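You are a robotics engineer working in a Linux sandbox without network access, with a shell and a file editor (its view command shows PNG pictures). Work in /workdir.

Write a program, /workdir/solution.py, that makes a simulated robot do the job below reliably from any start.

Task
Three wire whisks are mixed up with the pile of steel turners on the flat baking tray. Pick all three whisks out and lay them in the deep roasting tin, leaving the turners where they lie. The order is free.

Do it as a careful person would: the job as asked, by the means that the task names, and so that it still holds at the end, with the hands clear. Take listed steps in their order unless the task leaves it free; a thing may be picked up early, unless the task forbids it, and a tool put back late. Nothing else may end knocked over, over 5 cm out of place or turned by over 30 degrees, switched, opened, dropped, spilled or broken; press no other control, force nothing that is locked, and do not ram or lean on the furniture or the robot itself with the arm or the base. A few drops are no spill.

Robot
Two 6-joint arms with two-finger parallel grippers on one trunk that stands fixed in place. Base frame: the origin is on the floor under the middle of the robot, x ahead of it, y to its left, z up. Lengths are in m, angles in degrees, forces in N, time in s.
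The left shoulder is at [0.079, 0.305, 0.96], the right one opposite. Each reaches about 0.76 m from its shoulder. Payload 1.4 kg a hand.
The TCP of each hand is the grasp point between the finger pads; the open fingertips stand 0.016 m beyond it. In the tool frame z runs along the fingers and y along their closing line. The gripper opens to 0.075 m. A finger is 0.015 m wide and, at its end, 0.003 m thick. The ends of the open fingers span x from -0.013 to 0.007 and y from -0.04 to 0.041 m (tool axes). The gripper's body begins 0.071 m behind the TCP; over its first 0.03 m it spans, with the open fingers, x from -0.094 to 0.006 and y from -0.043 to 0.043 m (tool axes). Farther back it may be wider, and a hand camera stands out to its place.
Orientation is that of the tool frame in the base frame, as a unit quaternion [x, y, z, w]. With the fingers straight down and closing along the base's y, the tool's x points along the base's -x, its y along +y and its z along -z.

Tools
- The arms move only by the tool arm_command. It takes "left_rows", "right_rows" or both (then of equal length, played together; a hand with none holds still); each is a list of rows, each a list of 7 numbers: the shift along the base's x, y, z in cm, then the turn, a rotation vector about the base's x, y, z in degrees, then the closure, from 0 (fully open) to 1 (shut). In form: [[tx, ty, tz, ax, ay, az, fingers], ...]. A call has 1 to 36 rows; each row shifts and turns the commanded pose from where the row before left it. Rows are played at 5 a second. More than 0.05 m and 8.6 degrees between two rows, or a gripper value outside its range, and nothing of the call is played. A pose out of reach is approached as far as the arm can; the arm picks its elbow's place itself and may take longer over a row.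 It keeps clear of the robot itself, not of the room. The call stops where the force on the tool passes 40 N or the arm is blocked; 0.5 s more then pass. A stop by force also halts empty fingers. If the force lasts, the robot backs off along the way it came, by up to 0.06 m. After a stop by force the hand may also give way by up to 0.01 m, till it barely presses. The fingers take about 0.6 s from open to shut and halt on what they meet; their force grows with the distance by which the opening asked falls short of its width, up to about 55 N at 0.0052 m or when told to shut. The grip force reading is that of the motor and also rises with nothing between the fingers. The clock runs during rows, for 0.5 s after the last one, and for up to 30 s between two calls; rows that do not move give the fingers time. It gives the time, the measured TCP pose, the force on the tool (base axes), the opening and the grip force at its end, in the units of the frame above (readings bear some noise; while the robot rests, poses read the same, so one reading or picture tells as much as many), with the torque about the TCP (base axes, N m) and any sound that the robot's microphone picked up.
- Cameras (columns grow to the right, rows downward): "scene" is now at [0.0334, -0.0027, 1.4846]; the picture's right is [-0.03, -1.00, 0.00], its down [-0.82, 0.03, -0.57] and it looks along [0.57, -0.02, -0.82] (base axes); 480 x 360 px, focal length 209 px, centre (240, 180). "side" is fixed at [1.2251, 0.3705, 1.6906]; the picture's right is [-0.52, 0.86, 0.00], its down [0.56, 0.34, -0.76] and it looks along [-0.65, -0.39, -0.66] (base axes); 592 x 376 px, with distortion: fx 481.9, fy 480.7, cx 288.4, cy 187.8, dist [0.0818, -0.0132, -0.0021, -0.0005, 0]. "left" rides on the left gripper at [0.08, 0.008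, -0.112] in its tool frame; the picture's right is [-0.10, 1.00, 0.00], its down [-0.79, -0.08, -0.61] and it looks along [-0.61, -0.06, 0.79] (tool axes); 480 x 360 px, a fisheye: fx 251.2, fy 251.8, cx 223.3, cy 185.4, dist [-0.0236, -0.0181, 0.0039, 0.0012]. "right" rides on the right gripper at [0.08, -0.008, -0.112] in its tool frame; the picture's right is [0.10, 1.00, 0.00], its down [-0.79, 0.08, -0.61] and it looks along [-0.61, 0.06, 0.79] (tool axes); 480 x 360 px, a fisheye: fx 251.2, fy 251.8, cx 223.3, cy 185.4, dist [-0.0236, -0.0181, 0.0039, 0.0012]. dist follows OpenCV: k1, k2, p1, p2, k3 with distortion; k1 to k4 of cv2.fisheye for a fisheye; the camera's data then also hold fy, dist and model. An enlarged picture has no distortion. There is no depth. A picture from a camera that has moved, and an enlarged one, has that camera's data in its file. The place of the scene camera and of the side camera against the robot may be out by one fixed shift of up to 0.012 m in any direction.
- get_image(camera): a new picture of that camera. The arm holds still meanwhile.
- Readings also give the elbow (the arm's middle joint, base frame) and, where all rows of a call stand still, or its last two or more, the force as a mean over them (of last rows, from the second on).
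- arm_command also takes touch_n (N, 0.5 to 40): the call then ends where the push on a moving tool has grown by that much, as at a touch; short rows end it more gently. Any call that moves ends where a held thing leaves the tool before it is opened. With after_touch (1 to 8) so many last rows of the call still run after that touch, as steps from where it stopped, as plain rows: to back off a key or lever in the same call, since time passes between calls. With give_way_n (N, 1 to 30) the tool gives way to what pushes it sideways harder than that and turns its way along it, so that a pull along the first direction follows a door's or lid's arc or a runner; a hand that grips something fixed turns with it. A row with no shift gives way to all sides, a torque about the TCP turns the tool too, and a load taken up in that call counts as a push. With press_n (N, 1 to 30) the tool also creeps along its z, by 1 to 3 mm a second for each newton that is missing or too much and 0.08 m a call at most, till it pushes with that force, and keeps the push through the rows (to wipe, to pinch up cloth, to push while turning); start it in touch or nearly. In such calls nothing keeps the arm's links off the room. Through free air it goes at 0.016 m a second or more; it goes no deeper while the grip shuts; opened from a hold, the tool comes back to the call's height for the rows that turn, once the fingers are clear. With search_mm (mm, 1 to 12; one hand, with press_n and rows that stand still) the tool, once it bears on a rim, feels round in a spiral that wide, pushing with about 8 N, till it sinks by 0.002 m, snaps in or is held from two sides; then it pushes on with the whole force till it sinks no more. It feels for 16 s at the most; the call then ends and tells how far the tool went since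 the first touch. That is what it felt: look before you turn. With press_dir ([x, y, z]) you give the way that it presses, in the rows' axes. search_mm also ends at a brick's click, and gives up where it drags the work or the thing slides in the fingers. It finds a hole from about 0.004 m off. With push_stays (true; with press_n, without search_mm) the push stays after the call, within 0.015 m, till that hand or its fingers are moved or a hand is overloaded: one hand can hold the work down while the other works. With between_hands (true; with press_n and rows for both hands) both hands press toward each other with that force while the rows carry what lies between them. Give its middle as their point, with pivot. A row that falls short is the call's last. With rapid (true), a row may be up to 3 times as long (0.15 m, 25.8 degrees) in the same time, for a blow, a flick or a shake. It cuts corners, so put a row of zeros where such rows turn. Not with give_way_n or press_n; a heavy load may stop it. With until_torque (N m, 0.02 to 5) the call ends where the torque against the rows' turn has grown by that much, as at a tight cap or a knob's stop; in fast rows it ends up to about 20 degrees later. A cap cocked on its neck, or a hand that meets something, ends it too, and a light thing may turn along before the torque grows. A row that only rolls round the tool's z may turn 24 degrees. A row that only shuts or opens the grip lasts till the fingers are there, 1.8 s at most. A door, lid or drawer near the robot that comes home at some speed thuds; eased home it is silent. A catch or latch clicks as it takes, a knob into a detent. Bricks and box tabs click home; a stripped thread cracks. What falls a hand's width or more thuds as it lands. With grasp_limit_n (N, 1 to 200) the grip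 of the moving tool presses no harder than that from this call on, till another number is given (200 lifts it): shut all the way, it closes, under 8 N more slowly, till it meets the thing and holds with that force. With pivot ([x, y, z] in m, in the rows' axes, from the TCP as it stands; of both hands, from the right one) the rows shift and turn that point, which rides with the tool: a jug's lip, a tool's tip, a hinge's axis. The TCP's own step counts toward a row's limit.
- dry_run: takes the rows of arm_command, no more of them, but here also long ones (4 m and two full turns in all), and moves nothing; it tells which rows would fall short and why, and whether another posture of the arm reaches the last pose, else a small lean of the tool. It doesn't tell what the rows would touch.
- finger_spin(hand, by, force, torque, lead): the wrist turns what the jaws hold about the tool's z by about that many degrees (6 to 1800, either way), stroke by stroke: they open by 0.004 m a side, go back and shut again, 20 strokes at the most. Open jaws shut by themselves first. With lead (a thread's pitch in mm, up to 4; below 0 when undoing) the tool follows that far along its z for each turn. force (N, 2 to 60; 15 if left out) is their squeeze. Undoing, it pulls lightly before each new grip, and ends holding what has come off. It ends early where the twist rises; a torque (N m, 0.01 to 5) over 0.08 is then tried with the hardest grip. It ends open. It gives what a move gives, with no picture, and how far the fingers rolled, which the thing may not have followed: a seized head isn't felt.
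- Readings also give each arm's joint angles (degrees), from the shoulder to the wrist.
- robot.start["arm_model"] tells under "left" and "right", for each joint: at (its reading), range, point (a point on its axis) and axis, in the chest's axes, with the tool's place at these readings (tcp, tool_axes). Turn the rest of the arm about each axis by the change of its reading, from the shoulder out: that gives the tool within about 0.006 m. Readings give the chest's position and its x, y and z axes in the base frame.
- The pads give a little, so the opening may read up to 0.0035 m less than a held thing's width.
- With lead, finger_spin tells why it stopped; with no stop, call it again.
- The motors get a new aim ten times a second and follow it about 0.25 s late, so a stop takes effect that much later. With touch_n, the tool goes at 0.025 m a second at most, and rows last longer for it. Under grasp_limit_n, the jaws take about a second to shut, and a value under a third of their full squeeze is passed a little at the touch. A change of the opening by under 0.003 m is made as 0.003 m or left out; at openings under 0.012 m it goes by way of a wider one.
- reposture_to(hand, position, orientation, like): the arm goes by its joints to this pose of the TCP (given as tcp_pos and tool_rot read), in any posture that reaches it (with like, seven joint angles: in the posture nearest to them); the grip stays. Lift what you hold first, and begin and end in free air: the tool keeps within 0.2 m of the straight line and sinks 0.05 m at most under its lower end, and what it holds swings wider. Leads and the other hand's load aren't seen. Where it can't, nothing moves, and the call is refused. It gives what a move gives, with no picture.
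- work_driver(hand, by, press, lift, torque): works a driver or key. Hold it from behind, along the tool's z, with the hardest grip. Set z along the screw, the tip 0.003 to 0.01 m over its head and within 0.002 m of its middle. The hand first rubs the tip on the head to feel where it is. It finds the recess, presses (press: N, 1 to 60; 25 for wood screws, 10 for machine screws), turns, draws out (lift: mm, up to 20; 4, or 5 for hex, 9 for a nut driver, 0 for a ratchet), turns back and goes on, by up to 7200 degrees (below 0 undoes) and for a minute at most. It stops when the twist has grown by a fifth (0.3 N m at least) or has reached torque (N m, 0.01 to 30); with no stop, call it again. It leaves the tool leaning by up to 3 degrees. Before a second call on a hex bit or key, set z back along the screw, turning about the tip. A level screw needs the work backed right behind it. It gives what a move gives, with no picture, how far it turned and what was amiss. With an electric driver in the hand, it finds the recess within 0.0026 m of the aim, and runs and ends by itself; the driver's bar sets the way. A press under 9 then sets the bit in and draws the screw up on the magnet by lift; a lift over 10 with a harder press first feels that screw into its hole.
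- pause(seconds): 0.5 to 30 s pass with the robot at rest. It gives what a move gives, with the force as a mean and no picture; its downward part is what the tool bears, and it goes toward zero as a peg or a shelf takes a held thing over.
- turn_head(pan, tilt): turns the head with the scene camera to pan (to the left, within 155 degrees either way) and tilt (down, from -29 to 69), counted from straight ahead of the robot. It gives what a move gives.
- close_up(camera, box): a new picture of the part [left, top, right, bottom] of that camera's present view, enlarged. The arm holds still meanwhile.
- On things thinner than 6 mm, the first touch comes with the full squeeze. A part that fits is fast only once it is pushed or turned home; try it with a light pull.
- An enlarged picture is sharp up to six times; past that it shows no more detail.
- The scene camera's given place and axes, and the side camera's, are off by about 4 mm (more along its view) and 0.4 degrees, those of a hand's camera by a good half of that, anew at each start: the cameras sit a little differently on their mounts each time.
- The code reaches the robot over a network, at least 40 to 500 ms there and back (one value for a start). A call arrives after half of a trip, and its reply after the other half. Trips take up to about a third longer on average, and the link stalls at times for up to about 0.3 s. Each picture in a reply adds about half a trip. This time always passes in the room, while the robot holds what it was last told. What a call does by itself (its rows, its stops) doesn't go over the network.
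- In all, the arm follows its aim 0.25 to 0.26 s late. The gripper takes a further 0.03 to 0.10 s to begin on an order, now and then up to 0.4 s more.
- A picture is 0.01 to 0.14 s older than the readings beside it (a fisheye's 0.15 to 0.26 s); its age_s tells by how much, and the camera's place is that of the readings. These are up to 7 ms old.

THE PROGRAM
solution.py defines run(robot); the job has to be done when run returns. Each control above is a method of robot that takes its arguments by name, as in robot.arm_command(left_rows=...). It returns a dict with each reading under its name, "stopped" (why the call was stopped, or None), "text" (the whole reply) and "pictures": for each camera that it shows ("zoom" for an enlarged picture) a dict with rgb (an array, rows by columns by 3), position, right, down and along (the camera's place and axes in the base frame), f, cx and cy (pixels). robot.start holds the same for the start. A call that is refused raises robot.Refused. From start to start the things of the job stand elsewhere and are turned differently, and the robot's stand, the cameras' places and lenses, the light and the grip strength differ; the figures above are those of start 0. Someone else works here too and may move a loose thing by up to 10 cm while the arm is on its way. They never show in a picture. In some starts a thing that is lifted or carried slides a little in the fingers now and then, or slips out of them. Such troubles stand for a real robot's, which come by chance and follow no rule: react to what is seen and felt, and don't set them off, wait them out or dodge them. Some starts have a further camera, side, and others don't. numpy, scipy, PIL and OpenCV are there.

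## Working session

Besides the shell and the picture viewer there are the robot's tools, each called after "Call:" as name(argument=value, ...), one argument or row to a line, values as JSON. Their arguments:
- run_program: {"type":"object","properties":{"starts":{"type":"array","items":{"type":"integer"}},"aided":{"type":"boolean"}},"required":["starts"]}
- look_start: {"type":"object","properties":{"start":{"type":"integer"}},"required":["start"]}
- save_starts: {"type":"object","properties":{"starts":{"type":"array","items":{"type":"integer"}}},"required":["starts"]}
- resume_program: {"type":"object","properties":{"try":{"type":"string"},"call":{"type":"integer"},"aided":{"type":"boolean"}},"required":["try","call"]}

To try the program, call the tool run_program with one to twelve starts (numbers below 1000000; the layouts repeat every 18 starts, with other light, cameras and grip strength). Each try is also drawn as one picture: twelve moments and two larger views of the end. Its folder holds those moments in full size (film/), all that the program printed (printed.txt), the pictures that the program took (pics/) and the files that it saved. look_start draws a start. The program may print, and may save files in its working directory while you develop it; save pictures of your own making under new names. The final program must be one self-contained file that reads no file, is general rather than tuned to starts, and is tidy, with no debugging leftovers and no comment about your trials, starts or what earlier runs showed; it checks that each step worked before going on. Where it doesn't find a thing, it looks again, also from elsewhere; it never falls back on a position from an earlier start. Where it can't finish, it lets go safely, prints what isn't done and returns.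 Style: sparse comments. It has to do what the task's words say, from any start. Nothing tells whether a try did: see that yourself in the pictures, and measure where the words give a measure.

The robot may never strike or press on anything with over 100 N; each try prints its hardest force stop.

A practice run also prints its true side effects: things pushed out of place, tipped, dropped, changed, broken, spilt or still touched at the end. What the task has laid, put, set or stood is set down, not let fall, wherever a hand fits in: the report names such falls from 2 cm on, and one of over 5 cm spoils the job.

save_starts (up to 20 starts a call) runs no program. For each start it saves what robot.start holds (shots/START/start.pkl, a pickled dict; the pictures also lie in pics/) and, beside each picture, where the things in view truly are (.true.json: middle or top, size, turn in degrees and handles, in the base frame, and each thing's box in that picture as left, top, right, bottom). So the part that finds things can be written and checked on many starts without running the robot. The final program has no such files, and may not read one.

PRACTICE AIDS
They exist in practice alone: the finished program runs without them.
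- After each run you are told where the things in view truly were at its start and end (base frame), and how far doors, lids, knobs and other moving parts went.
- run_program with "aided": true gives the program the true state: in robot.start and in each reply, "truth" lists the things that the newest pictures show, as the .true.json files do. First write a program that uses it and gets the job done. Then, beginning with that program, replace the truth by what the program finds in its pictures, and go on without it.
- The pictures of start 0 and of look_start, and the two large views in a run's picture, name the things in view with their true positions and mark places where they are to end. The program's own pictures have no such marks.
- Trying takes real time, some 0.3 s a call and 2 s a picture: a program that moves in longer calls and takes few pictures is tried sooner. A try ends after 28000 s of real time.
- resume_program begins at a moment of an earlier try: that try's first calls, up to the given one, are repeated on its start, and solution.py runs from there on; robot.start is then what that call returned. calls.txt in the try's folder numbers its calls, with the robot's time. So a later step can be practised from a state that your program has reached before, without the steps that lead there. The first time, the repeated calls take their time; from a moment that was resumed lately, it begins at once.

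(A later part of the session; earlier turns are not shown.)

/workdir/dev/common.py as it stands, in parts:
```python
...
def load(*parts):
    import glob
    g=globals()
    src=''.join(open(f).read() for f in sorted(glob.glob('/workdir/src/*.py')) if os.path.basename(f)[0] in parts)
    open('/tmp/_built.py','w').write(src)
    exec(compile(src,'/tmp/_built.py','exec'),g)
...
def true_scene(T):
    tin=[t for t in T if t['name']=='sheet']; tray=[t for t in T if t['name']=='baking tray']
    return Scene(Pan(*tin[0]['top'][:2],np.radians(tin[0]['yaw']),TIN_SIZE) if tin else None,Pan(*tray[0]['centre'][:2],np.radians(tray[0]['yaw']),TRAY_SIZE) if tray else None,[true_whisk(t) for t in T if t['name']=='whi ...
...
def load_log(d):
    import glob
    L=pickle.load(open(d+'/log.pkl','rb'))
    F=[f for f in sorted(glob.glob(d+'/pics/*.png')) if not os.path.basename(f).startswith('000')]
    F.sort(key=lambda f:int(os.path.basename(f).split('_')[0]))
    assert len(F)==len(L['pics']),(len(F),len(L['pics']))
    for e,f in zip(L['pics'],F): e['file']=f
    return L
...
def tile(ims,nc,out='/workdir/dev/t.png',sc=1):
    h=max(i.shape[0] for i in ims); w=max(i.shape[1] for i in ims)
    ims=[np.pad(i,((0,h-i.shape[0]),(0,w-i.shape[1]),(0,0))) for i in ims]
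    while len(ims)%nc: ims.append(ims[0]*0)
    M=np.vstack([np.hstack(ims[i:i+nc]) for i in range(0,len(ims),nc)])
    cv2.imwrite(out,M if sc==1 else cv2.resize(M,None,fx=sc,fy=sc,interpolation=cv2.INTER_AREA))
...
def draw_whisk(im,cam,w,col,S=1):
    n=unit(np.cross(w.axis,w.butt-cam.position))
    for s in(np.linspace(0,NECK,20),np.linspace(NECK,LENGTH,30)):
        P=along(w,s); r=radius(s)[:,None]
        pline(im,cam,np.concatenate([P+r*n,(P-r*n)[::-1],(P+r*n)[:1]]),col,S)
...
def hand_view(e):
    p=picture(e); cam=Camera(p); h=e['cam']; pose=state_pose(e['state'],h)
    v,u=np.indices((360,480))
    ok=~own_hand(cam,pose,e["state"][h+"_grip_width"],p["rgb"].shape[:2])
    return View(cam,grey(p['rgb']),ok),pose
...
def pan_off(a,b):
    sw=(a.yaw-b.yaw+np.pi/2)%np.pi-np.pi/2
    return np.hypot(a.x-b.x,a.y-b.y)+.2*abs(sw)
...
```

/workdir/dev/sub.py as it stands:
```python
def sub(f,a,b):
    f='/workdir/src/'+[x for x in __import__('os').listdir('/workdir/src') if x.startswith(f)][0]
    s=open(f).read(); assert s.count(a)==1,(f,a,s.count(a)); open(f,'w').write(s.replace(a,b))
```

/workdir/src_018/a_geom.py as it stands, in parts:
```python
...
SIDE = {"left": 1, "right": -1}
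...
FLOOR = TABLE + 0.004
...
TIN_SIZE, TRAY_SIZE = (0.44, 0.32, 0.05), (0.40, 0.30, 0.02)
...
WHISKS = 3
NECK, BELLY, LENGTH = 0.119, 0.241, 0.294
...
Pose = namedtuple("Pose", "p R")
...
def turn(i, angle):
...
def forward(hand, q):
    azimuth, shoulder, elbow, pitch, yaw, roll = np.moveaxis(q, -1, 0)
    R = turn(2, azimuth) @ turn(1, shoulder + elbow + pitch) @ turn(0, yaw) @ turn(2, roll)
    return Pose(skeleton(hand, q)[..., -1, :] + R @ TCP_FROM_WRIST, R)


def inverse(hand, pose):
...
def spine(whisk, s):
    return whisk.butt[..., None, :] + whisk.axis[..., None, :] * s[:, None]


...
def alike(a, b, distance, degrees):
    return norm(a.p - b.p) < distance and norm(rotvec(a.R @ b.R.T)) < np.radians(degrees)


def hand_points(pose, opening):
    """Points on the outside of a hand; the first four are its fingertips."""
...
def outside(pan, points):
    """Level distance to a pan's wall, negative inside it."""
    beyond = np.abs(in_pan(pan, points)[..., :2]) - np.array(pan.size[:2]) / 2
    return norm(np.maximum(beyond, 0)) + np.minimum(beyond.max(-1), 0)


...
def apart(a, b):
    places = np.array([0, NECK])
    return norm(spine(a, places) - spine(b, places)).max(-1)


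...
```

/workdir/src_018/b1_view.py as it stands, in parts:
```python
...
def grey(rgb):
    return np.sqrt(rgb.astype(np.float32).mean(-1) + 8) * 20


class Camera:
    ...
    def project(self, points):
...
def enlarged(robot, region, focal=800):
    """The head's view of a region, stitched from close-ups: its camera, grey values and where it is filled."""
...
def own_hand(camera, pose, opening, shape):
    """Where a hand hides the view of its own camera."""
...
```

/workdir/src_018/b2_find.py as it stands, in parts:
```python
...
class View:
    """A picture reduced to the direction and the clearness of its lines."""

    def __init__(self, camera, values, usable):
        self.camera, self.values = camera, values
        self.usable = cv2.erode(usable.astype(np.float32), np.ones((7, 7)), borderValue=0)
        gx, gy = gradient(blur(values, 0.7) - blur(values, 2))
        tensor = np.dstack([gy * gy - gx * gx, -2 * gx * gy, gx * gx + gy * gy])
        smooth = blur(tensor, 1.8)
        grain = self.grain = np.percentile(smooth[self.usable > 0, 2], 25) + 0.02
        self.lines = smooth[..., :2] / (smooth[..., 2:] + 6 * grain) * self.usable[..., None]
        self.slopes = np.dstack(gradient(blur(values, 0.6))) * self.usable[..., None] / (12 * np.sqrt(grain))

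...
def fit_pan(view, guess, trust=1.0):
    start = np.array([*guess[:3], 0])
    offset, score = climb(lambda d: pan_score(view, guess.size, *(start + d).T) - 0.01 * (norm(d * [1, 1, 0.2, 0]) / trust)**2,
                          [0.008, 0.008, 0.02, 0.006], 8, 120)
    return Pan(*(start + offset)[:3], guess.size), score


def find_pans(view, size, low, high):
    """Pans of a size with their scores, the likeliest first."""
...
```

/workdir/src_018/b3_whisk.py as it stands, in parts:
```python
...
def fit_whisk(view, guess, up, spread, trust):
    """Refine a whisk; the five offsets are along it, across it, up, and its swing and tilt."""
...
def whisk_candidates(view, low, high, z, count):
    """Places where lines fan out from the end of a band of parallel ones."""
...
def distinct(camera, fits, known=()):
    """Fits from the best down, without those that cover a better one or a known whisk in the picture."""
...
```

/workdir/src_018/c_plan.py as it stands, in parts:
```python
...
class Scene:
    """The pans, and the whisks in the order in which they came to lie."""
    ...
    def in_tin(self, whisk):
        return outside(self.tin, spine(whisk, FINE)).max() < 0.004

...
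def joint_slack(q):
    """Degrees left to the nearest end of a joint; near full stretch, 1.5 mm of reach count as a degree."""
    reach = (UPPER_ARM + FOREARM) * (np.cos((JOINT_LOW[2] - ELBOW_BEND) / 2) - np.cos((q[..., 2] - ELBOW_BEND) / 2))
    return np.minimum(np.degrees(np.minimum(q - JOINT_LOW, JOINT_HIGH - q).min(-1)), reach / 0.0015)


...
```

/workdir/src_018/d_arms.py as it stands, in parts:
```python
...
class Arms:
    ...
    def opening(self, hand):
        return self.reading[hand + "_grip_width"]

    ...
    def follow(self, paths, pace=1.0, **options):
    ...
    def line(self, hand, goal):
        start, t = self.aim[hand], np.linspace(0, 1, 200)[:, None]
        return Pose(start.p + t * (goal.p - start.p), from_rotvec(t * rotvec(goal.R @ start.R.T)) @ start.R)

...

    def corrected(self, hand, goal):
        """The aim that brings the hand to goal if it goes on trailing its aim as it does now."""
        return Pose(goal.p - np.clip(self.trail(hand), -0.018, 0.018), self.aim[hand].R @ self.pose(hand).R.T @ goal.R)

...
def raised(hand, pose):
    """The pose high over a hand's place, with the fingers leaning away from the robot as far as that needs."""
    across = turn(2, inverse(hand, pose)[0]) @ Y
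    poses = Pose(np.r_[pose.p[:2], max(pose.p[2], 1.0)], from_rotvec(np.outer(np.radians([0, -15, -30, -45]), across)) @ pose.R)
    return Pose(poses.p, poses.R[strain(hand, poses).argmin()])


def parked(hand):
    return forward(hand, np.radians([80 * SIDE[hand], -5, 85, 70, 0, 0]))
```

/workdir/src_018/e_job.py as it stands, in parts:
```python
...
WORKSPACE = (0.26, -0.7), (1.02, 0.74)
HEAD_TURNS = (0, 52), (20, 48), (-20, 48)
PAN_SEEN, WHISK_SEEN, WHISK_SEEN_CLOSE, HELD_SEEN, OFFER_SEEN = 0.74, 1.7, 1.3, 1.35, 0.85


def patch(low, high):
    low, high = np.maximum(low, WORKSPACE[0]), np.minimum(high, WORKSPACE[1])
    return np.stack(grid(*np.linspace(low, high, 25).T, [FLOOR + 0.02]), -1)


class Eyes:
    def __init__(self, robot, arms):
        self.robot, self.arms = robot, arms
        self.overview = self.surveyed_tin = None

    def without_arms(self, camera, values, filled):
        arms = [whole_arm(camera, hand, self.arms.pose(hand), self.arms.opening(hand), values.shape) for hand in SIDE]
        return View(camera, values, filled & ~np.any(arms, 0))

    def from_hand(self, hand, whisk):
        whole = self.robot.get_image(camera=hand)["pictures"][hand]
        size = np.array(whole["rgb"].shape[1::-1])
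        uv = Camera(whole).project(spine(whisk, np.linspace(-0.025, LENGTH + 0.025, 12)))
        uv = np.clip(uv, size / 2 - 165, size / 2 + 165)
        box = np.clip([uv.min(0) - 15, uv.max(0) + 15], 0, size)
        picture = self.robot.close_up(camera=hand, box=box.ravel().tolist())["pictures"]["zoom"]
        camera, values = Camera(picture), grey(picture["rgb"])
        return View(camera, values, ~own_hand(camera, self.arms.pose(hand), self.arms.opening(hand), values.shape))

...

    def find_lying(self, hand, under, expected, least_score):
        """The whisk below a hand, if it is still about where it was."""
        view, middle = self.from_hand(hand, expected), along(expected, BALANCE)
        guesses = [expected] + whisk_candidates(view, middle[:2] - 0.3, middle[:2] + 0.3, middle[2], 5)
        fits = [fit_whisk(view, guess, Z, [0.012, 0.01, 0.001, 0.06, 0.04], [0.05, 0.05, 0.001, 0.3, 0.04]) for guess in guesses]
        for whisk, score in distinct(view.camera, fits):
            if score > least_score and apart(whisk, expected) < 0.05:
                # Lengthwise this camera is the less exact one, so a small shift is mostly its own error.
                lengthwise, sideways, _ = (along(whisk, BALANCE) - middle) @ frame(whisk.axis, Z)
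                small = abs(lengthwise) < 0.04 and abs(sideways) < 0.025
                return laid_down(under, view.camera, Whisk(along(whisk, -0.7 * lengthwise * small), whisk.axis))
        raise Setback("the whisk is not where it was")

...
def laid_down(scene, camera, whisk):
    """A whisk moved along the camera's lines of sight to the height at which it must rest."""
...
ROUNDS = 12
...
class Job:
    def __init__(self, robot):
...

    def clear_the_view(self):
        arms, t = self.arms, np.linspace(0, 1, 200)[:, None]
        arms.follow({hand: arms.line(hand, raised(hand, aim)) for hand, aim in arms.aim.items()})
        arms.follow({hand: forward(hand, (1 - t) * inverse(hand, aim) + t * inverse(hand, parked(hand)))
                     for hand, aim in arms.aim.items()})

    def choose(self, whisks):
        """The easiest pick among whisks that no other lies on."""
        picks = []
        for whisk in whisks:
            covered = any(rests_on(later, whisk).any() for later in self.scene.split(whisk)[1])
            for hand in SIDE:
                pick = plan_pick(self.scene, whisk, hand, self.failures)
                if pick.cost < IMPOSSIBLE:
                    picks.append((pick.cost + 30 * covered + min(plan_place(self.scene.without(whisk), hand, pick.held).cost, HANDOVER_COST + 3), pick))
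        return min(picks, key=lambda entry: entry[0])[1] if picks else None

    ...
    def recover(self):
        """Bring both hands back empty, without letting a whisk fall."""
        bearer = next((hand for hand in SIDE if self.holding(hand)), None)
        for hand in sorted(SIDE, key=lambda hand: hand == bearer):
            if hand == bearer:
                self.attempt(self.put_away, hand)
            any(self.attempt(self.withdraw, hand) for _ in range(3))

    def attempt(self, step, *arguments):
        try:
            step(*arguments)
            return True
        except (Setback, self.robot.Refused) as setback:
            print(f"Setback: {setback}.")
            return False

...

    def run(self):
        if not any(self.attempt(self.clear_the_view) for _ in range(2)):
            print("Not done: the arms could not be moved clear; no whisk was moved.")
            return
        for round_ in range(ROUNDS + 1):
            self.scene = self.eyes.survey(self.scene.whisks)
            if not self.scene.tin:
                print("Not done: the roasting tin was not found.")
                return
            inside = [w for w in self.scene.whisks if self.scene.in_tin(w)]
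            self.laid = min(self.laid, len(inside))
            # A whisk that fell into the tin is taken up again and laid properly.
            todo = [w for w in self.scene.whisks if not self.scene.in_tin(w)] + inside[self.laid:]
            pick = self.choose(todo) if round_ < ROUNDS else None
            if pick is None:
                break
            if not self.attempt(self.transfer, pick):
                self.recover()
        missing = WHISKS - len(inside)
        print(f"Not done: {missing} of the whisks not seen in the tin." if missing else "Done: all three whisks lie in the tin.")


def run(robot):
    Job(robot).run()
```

```bash
cd /workdir; cat > dev/t23.py <<'E'
exec(open('/workdir/dev/common.py').read()); load('a','b','c')
WS=(0.26, -0.7), (1.02, 0.74)
ims=[]
for d in sys.argv[2:]:
    L=load_log('runs/'+d); T=true_scene(L['start_truth'])
    for e in L['pics']:
        if not e['zoom'] or e['box'][0]!=int(sys.argv[1]): continue
        v,pose=hand_view(e); im=cv2.imread(e['file'])
        fits=distinct(v.camera,[fit_whisk(v,g,Z,[0.012, 0.005, 0.004, 0.04, 0.06], [0.05, 0.03, 0.01, 0.2, 0.1]) for g in whisk_candidates(v,*WS,FLOOR+.026,8)])
        out=['%.2f(%.0f)'%(s,1000*min(apart(w,t) for t in T.whisks)) for w,s in fits[:4]]
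        p,s=find_pans(v,TIN_SIZE,*WS)[0]; q,r=find_pans(v,TRAY_SIZE,*WS)[0]
        print(d,e['n'],e['cam'],'f%.0f'%v.camera.focal[0],*out,'tin %.2f(%.0f)'%(s,1000*pan_off(p,T.tin)),'tray %.2f(%.0f)'%(r,1000*pan_off(q,T.tray)),flush=True)
        for w,s in fits[:3]:
            if s>1.5: draw_whisk(im,v.camera,w,(0,255,0))
        ims.append(im)
tile(ims[:12],6,sc=.66,out='dev/t_%s.png'%sys.argv[1])
E
(python3 dev/t23.py 60 019_start{0,1,7,12} > /tmp/o0 &  python3 dev/t23.py 0 019_start{0,1,7,12} > /tmp/o1; wait); cat /tmp/o0; echo; cat /tmp/o1
```

```text
019_start0 7 left f140 1.92(28) 1.65(38) 1.18(145) 1.10(907) tin 0.65(569) tray 0.72(23)
019_start0 11 right f140 1.30(335) 1.01(372) 1.01(897) 0.95(599) tin 0.71(19) tray 0.72(592)
019_start0 16 left f140 2.04(34) 1.99(36) 1.42(331) 1.17(133) tin 0.71(454) tray 0.72(793)
019_start0 20 right f140 1.40(308) 1.04(881) 1.02(792) 0.81(577) tin 0.73(17) tray 0.79(595)
019_start0 25 left f140 1.95(32) 1.94(44) 1.50(654) 1.42(125) tin 0.70(81) tray 0.78(31)
019_start0 29 right f140 1.47(296) 1.45(813) 1.23(891) 1.21(126) tin 0.67(17) tray 0.74(16)
019_start1 7 left f140 1.53(52) 1.45(35) 1.28(149) 1.26(677) tin 0.59(623) tray 0.66(47)
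019_start1 11 right f140 1.60(359) 1.45(450) 1.39(327) 1.34(642) tin 0.80(10) tray 0.81(579)
019_start1 16 left f140 1.86(20) 1.67(23) 1.11(76) 1.07(47) tin 0.60(522) tray 0.66(31)
019_start1 20 right f140 1.56(328) 1.55(784) 1.27(348) 1.25(636) tin 0.80(9) tray 0.81(594)
019_start1 25 left f140 1.79(21) 1.34(545) 1.25(33) 1.11(133) tin 0.64(416) tray 0.70(29)
019_start1 29 right f140 1.30(553) 1.30(120) 1.28(452) 1.23(871) tin 0.72(15) tray 0.75(49)
019_start7 7 left f140 2.11(38) 2.04(32) 1.50(125) 1.49(655) tin 0.58(615) tray 0.80(21)
019_start7 11 right f140 1.38(706) 1.26(1010) 1.16(483) 1.08(1100) tin 0.71(49) tray 0.75(442)
019_start7 16 left f140 2.15(33) 1.49(653) 1.47(368) 1.39(686) tin 0.77(22) tray 0.79(458)
019_start7 20 right f140 1.40(432) 1.35(722) 1.31(382) 1.20(338) tin 0.77(8) tray 0.78(445)
019_start7 25 left f140 1.55(637) 1.48(95) 1.46(932) 1.34(389) tin 0.75(13) tray 0.80(440)
019_start7 29 right f140 1.49(279) 1.45(296) 1.20(380) 1.18(683) tin 0.74(25) tray 0.78(453)
019_start12 7 left f140 1.52(171) 1.32(665) 1.18(42) 1.17(149) tin 0.61(449) tray 0.68(28)
019_start12 11 right f140 1.54(345) 1.45(329) 1.19(293) 1.13(468) tin 0.73(7) tray 0.75(455)
019_start12 16 left f140 1.61(27) 1.59(176) 1.46(36) 1.30(625) tin 0.65(446) tray 0.69(29)
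019_start12 20 right f140 1.35(134) 1.33(497) 1.29(342) 1.26(292) tin 0.78(7) tray 0.74(444)
019_start12 25 left f140 1.80(19) 1.40(38) 1.36(125) 1.14(124) tin 0.67(433) tray 0.78(23)
019_start12 29 right f140 1.60(12) 1.45(311) 1.33(293) 1.29(402) tin 0.72(3) tray 0.79(14)

019_start0 5 left f164 1.97(22) 1.70(44) 1.38(458) 1.26(31) tin 0.67(29) tray 0.75(25)
019_start0 9 right f164 1.56(837) 1.36(790) 1.19(812) 1.08(910) tin 0.63(23) tray 0.66(626)
019_start0 14 left f164 2.06(31) 1.95(30) 1.52(814) 1.41(320) tin 0.62(581) tray 0.72(642)
019_start0 18 right f164 1.45(572) 1.29(728) 1.02(763) 0.92(861) tin 0.69(22) tray 0.73(596)
019_start0 23 left f164 1.44(662) 1.37(875) 1.32(988) 1.17(606) tin 0.73(68) tray 0.75(655)
019_start0 27 right f164 1.54(294) 1.39(303) 1.39(810) 1.23(889) tin 0.69(14) tray 0.70(577)
019_start1 5 left f164 1.79(18) 1.41(30) 1.38(75) 1.26(54) tin 0.55(539) tray 0.68(24)
019_start1 9 right f164 1.38(417) 1.28(641) 1.22(797) 1.11(800) tin 0.70(10) tray 0.72(588)
019_start1 14 left f164 1.88(16) 1.74(24) 1.23(727) 1.20(33) tin 0.61(351) tray 0.67(33)
019_start1 18 right f164 1.45(624) 1.29(362) 1.20(867) 1.11(841) tin 0.75(18) tray 0.76(597)
019_start1 23 left f164 1.85(23) 1.45(26) 0.91(701) 0.90(514) tin 0.64(23) tray 0.70(31)
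019_start1 27 right f164 1.45(799) 1.36(453) 1.22(580) 1.21(347) tin 0.82(7) tray 0.82(606)
019_start7 5 left f164 2.16(27) 2.13(36) 1.45(680) 1.44(121) tin 0.75(18) tray 0.80(21)
019_start7 9 right f164 1.41(998) 1.19(1007) 0.95(1024) 0.94(730) tin 0.53(736) tray 0.60(1359)
019_start7 14 left f164 1.55(668) 1.54(302) 1.48(368) 1.43(658) tin 0.79(18) tray 0.81(462)
019_start7 18 right f164 1.38(695) 1.28(731) 1.28(551) 0.98(752) tin 0.63(9) tray 0.65(444)
019_start7 23 left f164 1.49(944) 1.47(631) 1.32(388) 1.28(983) tin 0.76(13) tray 0.80(440)
019_start7 27 right f164 1.37(334) 1.15(388) 1.15(261) 1.13(537) tin 0.71(22) tray 0.75(453)
019_start12 5 left f164 1.75(15) 1.50(181) 1.41(47) 1.13(619) tin 0.64(111) tray 0.71(18)
019_start12 9 right f164 1.57(395) 1.30(456) 1.17(628) 1.14(779) tin 0.67(6) tray 0.68(451)
019_start12 14 left f164 2.15(13) 1.64(31) 1.58(34) 1.48(184) tin 0.65(107) tray 0.70(33)
019_start12 18 right f164 1.29(347) 1.27(490) 1.26(296) 1.21(725) tin 0.76(14) tray 0.74(460)
019_start12 23 left f164 1.86(21) 1.29(691) 1.28(142) 0.97(404) tin 0.66(432) tray 0.77(23)
019_start12 27 right f164 1.36(134) 1.31(294) 1.28(307) 1.26(398) tin 0.78(7) tray 0.77(440)
```

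View /workdir/dev/t_60.png

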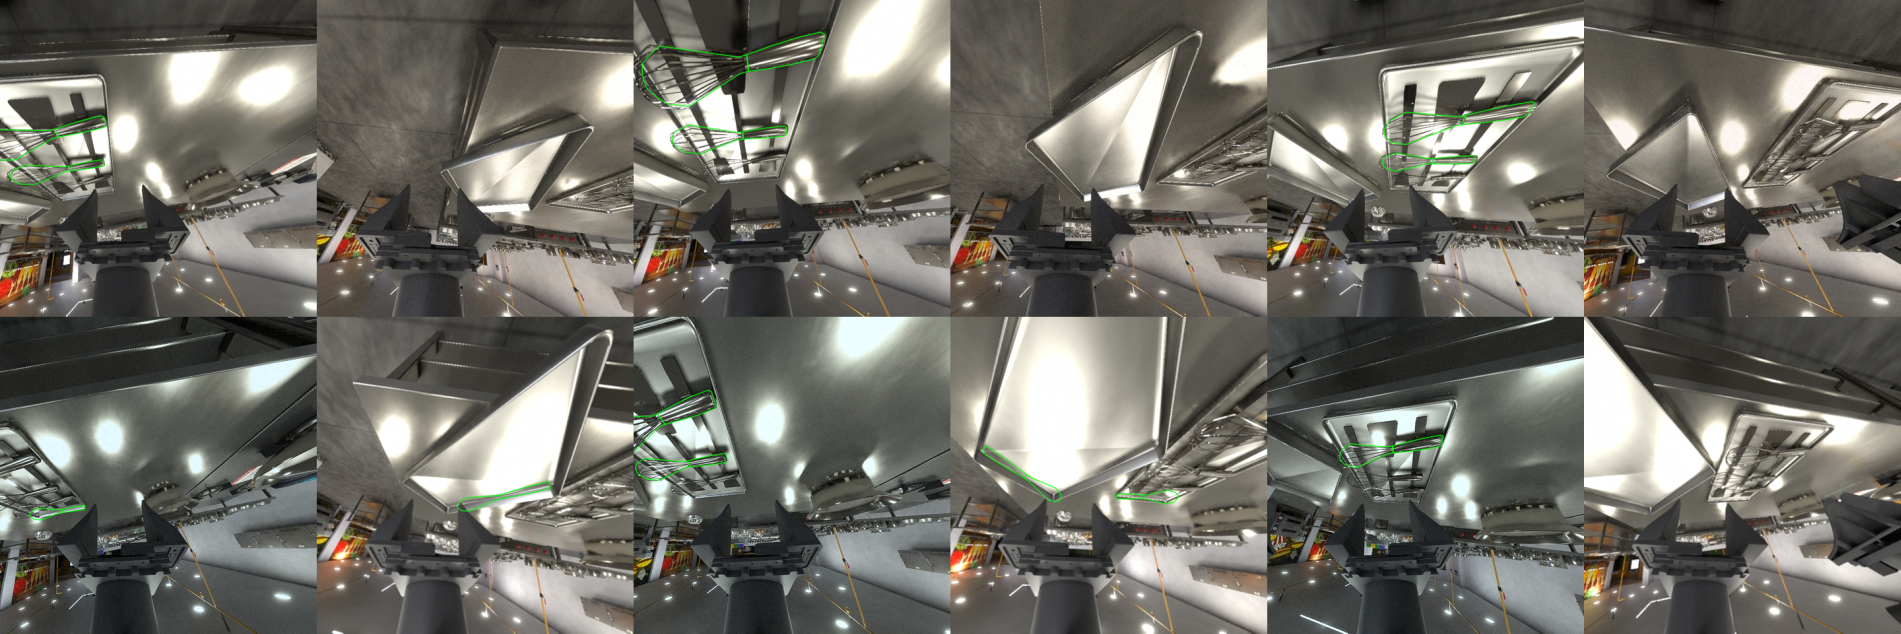

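```bash
cd /workdir; cat > /tmp/e.py <<'E'
exec(open('/workdir/dev/sub.py').read())
s=open('/workdir/src/e_job.py').read()
a=s.index('    def from_hand('); b=s.index('    def find_lying(')
s=s[:a]+'''    def from_hand(self, hand, region):
        whole = self.robot.get_image(camera=hand)["pictures"][hand]
        size = np.array(whole["rgb"].shape[1::-1])
        uv = np.clip(Camera(whole).project(region), size / 2 - 165, size / 2 + 165)
        box = np.clip([uv.min(0) - 15, uv.max(0) + 15], 0, size)
        picture = self.robot.close_up(camera=hand, box=box.ravel().tolist())["pictures"]["zoom"]
        camera, values = Camera(picture), grey(picture["rgb"])
        return View(camera, values, ~own_hand(camera, self.arms.pose(hand), self.arms.opening(hand), values.shape))

    def close_look(self, hand, whisk):
        return self.from_hand(hand, spine(whisk, np.linspace(-0.025, LENGTH + 0.025, 12)))

    def views(self):
        """Views of the table: from the head, turned three ways, and then from each hand."""
        for pan, tilt in HEAD_TURNS:
            self.robot.turn_head(pan=pan, tilt=tilt)
            yield self.without_arms(*enlarged(self.robot, patch(*WORKSPACE)))
        for hand in SIDE:
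            for spot in np.array(LOOKOUTS) * [1, SIDE[hand]]:
                self.arms.swing({hand: raised(hand, Pose(np.r_[spot, 1.06], turn(1, np.pi)))})
                yield self.from_hand(hand, patch(spot - [0.06, 0.18], spot + 0.18))
            self.arms.swing({hand: parked(hand)})

    def survey(self, before):
        """The pans and the whisks, from further views while something is missing."""
        tin, tray, found, views = None, None, [], []
        for view in self.views():
            views.append(view)
            tin = tin or next((pan for pan, score in find_pans(view, TIN_SIZE, *WORKSPACE) if score > PAN_SEEN), None)
            if tin and not tray:
                tray = next((pan for pan, score in find_pans(view, TRAY_SIZE, *WORKSPACE)
                             if score > PAN_SEEN and outside(tin, np.array([pan.x, pan.y, 0])) > 0.08), None)
            fits = [fit_whisk(view, guess, Z, [0.012, 0.005, 0.004, 0.04, 0.06], [0.05, 0.03, 0.01, 0.2, 0.1])
                    for guess in before + whisk_candidates(view, *WORKSPACE, FLOOR + 0.026, 12)]
            fits = [fit for fit in fits if fit[1] > WHISK_SEEN and all(apart(fit[0], w) > 0.05 for w, _ in found)]
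            found = (found + distinct(view.camera, fits, [whisk for whisk, _ in found]))[:WHISKS]
            if tin and len(found) == WHISKS and (tray or len(views) >= len(HEAD_TURNS)):
                break
        if len(views) > 1:
            self.robot.turn_head(pan=HEAD_TURNS[0][0], tilt=HEAD_TURNS[0][1])
            self.arms.swing({hand: parked(hand) for hand in SIDE})
        self.overview, self.surveyed_tin = views[0], tin

        def age(fit):
            return next((k for k, known in enumerate(before) if apart(known, fit[0]) < 0.04), WHISKS), fit[1]

        scene = Scene(tin, tray, [])
        for whisk, _ in sorted(found, key=age):
            scene.whisks.append(laid_down(scene, views[0].camera, whisk))
        return scene

    def find_tin(self, tin):
        """The same tin while the part of it that the arms leave in sight shows as well as in the last survey."""
        low, high = np.array([tin.x, tin.y]) - 0.36, np.array([tin.x, tin.y]) + 0.36
        view = self.without_arms(*enlarged(self.robot, patch(low, high)))
        earlier = self.without_arms(self.overview.camera, self.overview.values, self.overview.filled)
        now = fit_pan(view, tin, 0.005)[1]
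        if now > fit_pan(earlier, self.surveyed_tin, 0.005)[1] - 0.09:
            return tin
        return next((pan for pan, score in find_pans(view, TIN_SIZE, low, high) if score > now + 0.05
                     and np.hypot(pan.x - tin.x, pan.y - tin.y) < 0.13 and abs(np.cos(pan.yaw - tin.yaw)) > 0.75), tin)

'''+s[b:]
s=s.replace('self.from_hand(hand, expected)','self.close_look(hand, expected)')
s=s.replace('''HEAD_TURNS = (0, 52), (20, 48), (-20, 48)
''','''HEAD_TURNS = (0, 52), (20, 48), (-20, 48)
LOOKOUTS = (0.42, 0.4), (0.55, 0.4), (0.55, 0.15), (0.42, 0.15)
''')
a=s.index('    def clear_the_view('); b=s.index('    def choose(')
s=s[:a]+'''    def clear_the_view(self):
        arms = self.arms
        arms.follow({hand: arms.line(hand, raised(hand, aim)) for hand, aim in arms.aim.items()})
        arms.swing({hand: parked(hand) for hand in SIDE})

    def look(self):
        if not all(alike(self.arms.aim[hand], parked(hand), 0.03, 10) for hand in SIDE):
            self.clear_the_view()
        self.scene = self.eyes.survey(self.scene.whisks)

'''+s[b:]
a=s.index('    def run(self):'); b=s.index('def run(robot)')
s=s[:a]+'''    def run(self):
        for round_ in range(ROUNDS + 1):
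            if not any(self.attempt(self.look) for _ in range(3)):
                print("Not done: the table could not be looked over, so whisks may be left on the tray.")
                return
            if not self.scene.tin:
                print("Not done: the roasting tin was not found.")
                return
            inside = [whisk for whisk in self.scene.whisks if self.scene.in_tin(whisk)]
            self.laid = min(self.laid, len(inside))
            # A whisk that fell into the tin is taken up again and laid properly.
            todo = [whisk for whisk in self.scene.whisks if not self.scene.in_tin(whisk)] + inside[self.laid:]
            pick = self.choose(todo) if round_ < ROUNDS else None
            if pick is None:
                break
            if not self.attempt(self.transfer, pick):
                self.recover()
        if len(inside) == WHISKS:
            print("Done: all three whisks lie in the tin.")
        else:
            print(f"Not done: {WHISKS - len(inside)} of the whisks not seen in the tin.")


'''+s[b:]
open('/workdir/src/e_job.py','w').write(s)
sub('d','''    def corrected(''','''    def swing(self, goals):
        """Straight through joint space; for free air."""
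        self.follow({hand: forward(hand, np.linspace(inverse(hand, self.aim[hand]), inverse(hand, goal), 200))
                     for hand, goal in goals.items()})

    def corrected(''')
sub('b2','''    def __init__(self, camera, values, usable):
        self.camera, self.values = camera, values
        self.usable = cv2.erode(usable.astype(np.float32), np.ones((7, 7)), borderValue=0)''','''    def __init__(self, camera, values, filled):
        self.camera, self.values, self.filled = camera, values, filled
        self.usable = cv2.erode(filled.astype(np.float32), np.ones((7, 7)), borderValue=0)''')
sub('b2','grain = self.grain = ','grain = ')
E
python3 /tmp/e.py; dev/build.sh src/e_job.py; awk 'length>120 {print FILENAME": "FNR": "length}' src/*.py; python3 - <<'E'
exec(open('/workdir/dev/common.py').read()); load('a','b','c','d','e')
for h in SIDE:
    last=parked(h)
    for spot in list(np.array(LOOKOUTS)*[1,SIDE[h]])+[None]:
        g=parked(h) if spot is None else raised(h,Pose(np.r_[spot,1.06],turn(1,np.pi)))
        P=forward(h,np.linspace(inverse(h,last),inverse(h,g),50))
        print(h,spot,joint_slack(inverse(h,g)).round(),g.R[:,2].round(2),hand_points(P,.075)[...,2].min().round(3)); last=g
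E
```

```text
src/b1_view.py: 74: 126
src/b1_view.py: 79: 121
src/b2_find.py: 41: 121
src/b2_find.py: 124: 127
src/b2_find.py: 139: 126
src/b3_whisk.py: 34: 123
src/b3_whisk.py: 41: 124
src/b3_whisk.py: 47: 148
src/b3_whisk.py: 77: 125
src/c_plan.py: 45: 124
src/c_plan.py: 52: 122
src/c_plan.py: 89: 126
src/c_plan.py: 93: 123
src/c_plan.py: 143: 127
src/c_plan.py: 183: 121
src/c_plan.py: 203: 124
src/c_plan.py: 222: 122
src/d_arms.py: 85: 131
src/d_arms.py: 106: 128
src/e_job.py: 89: 129
src/e_job.py: 140: 135
src/e_job.py: 205: 152
src/e_job.py: 243: 122
src/e_job.py: 335: 123
left [0.42 0.4 ] 26.0 [ 0.49  0.12 -0.87] 1.038
left [0.55 0.4 ] 39.0 [ 0.7   0.13 -0.71] 1.038
left [0.55 0.15] 34.0 [ 0.68 -0.19 -0.71] 1.036
left [0.42 0.15] 26.0 [ 0.47 -0.17 -0.87] 1.036
left None 18.0 [ 0.09  0.49 -0.87] 1.036
right [ 0.42 -0.4 ] 26.0 [ 0.49 -0.12 -0.87] 1.038
right [ 0.55 -0.4 ] 39.0 [ 0.7  -0.13 -0.71] 1.038
right [ 0.55 -0.15] 34.0 [ 0.68  0.19 -0.71] 1.036
right [ 0.42 -0.15] 26.0 [ 0.47  0.17 -0.87] 1.036
right None 18.0 [ 0.09 -0.49 -0.87] 1.036
```

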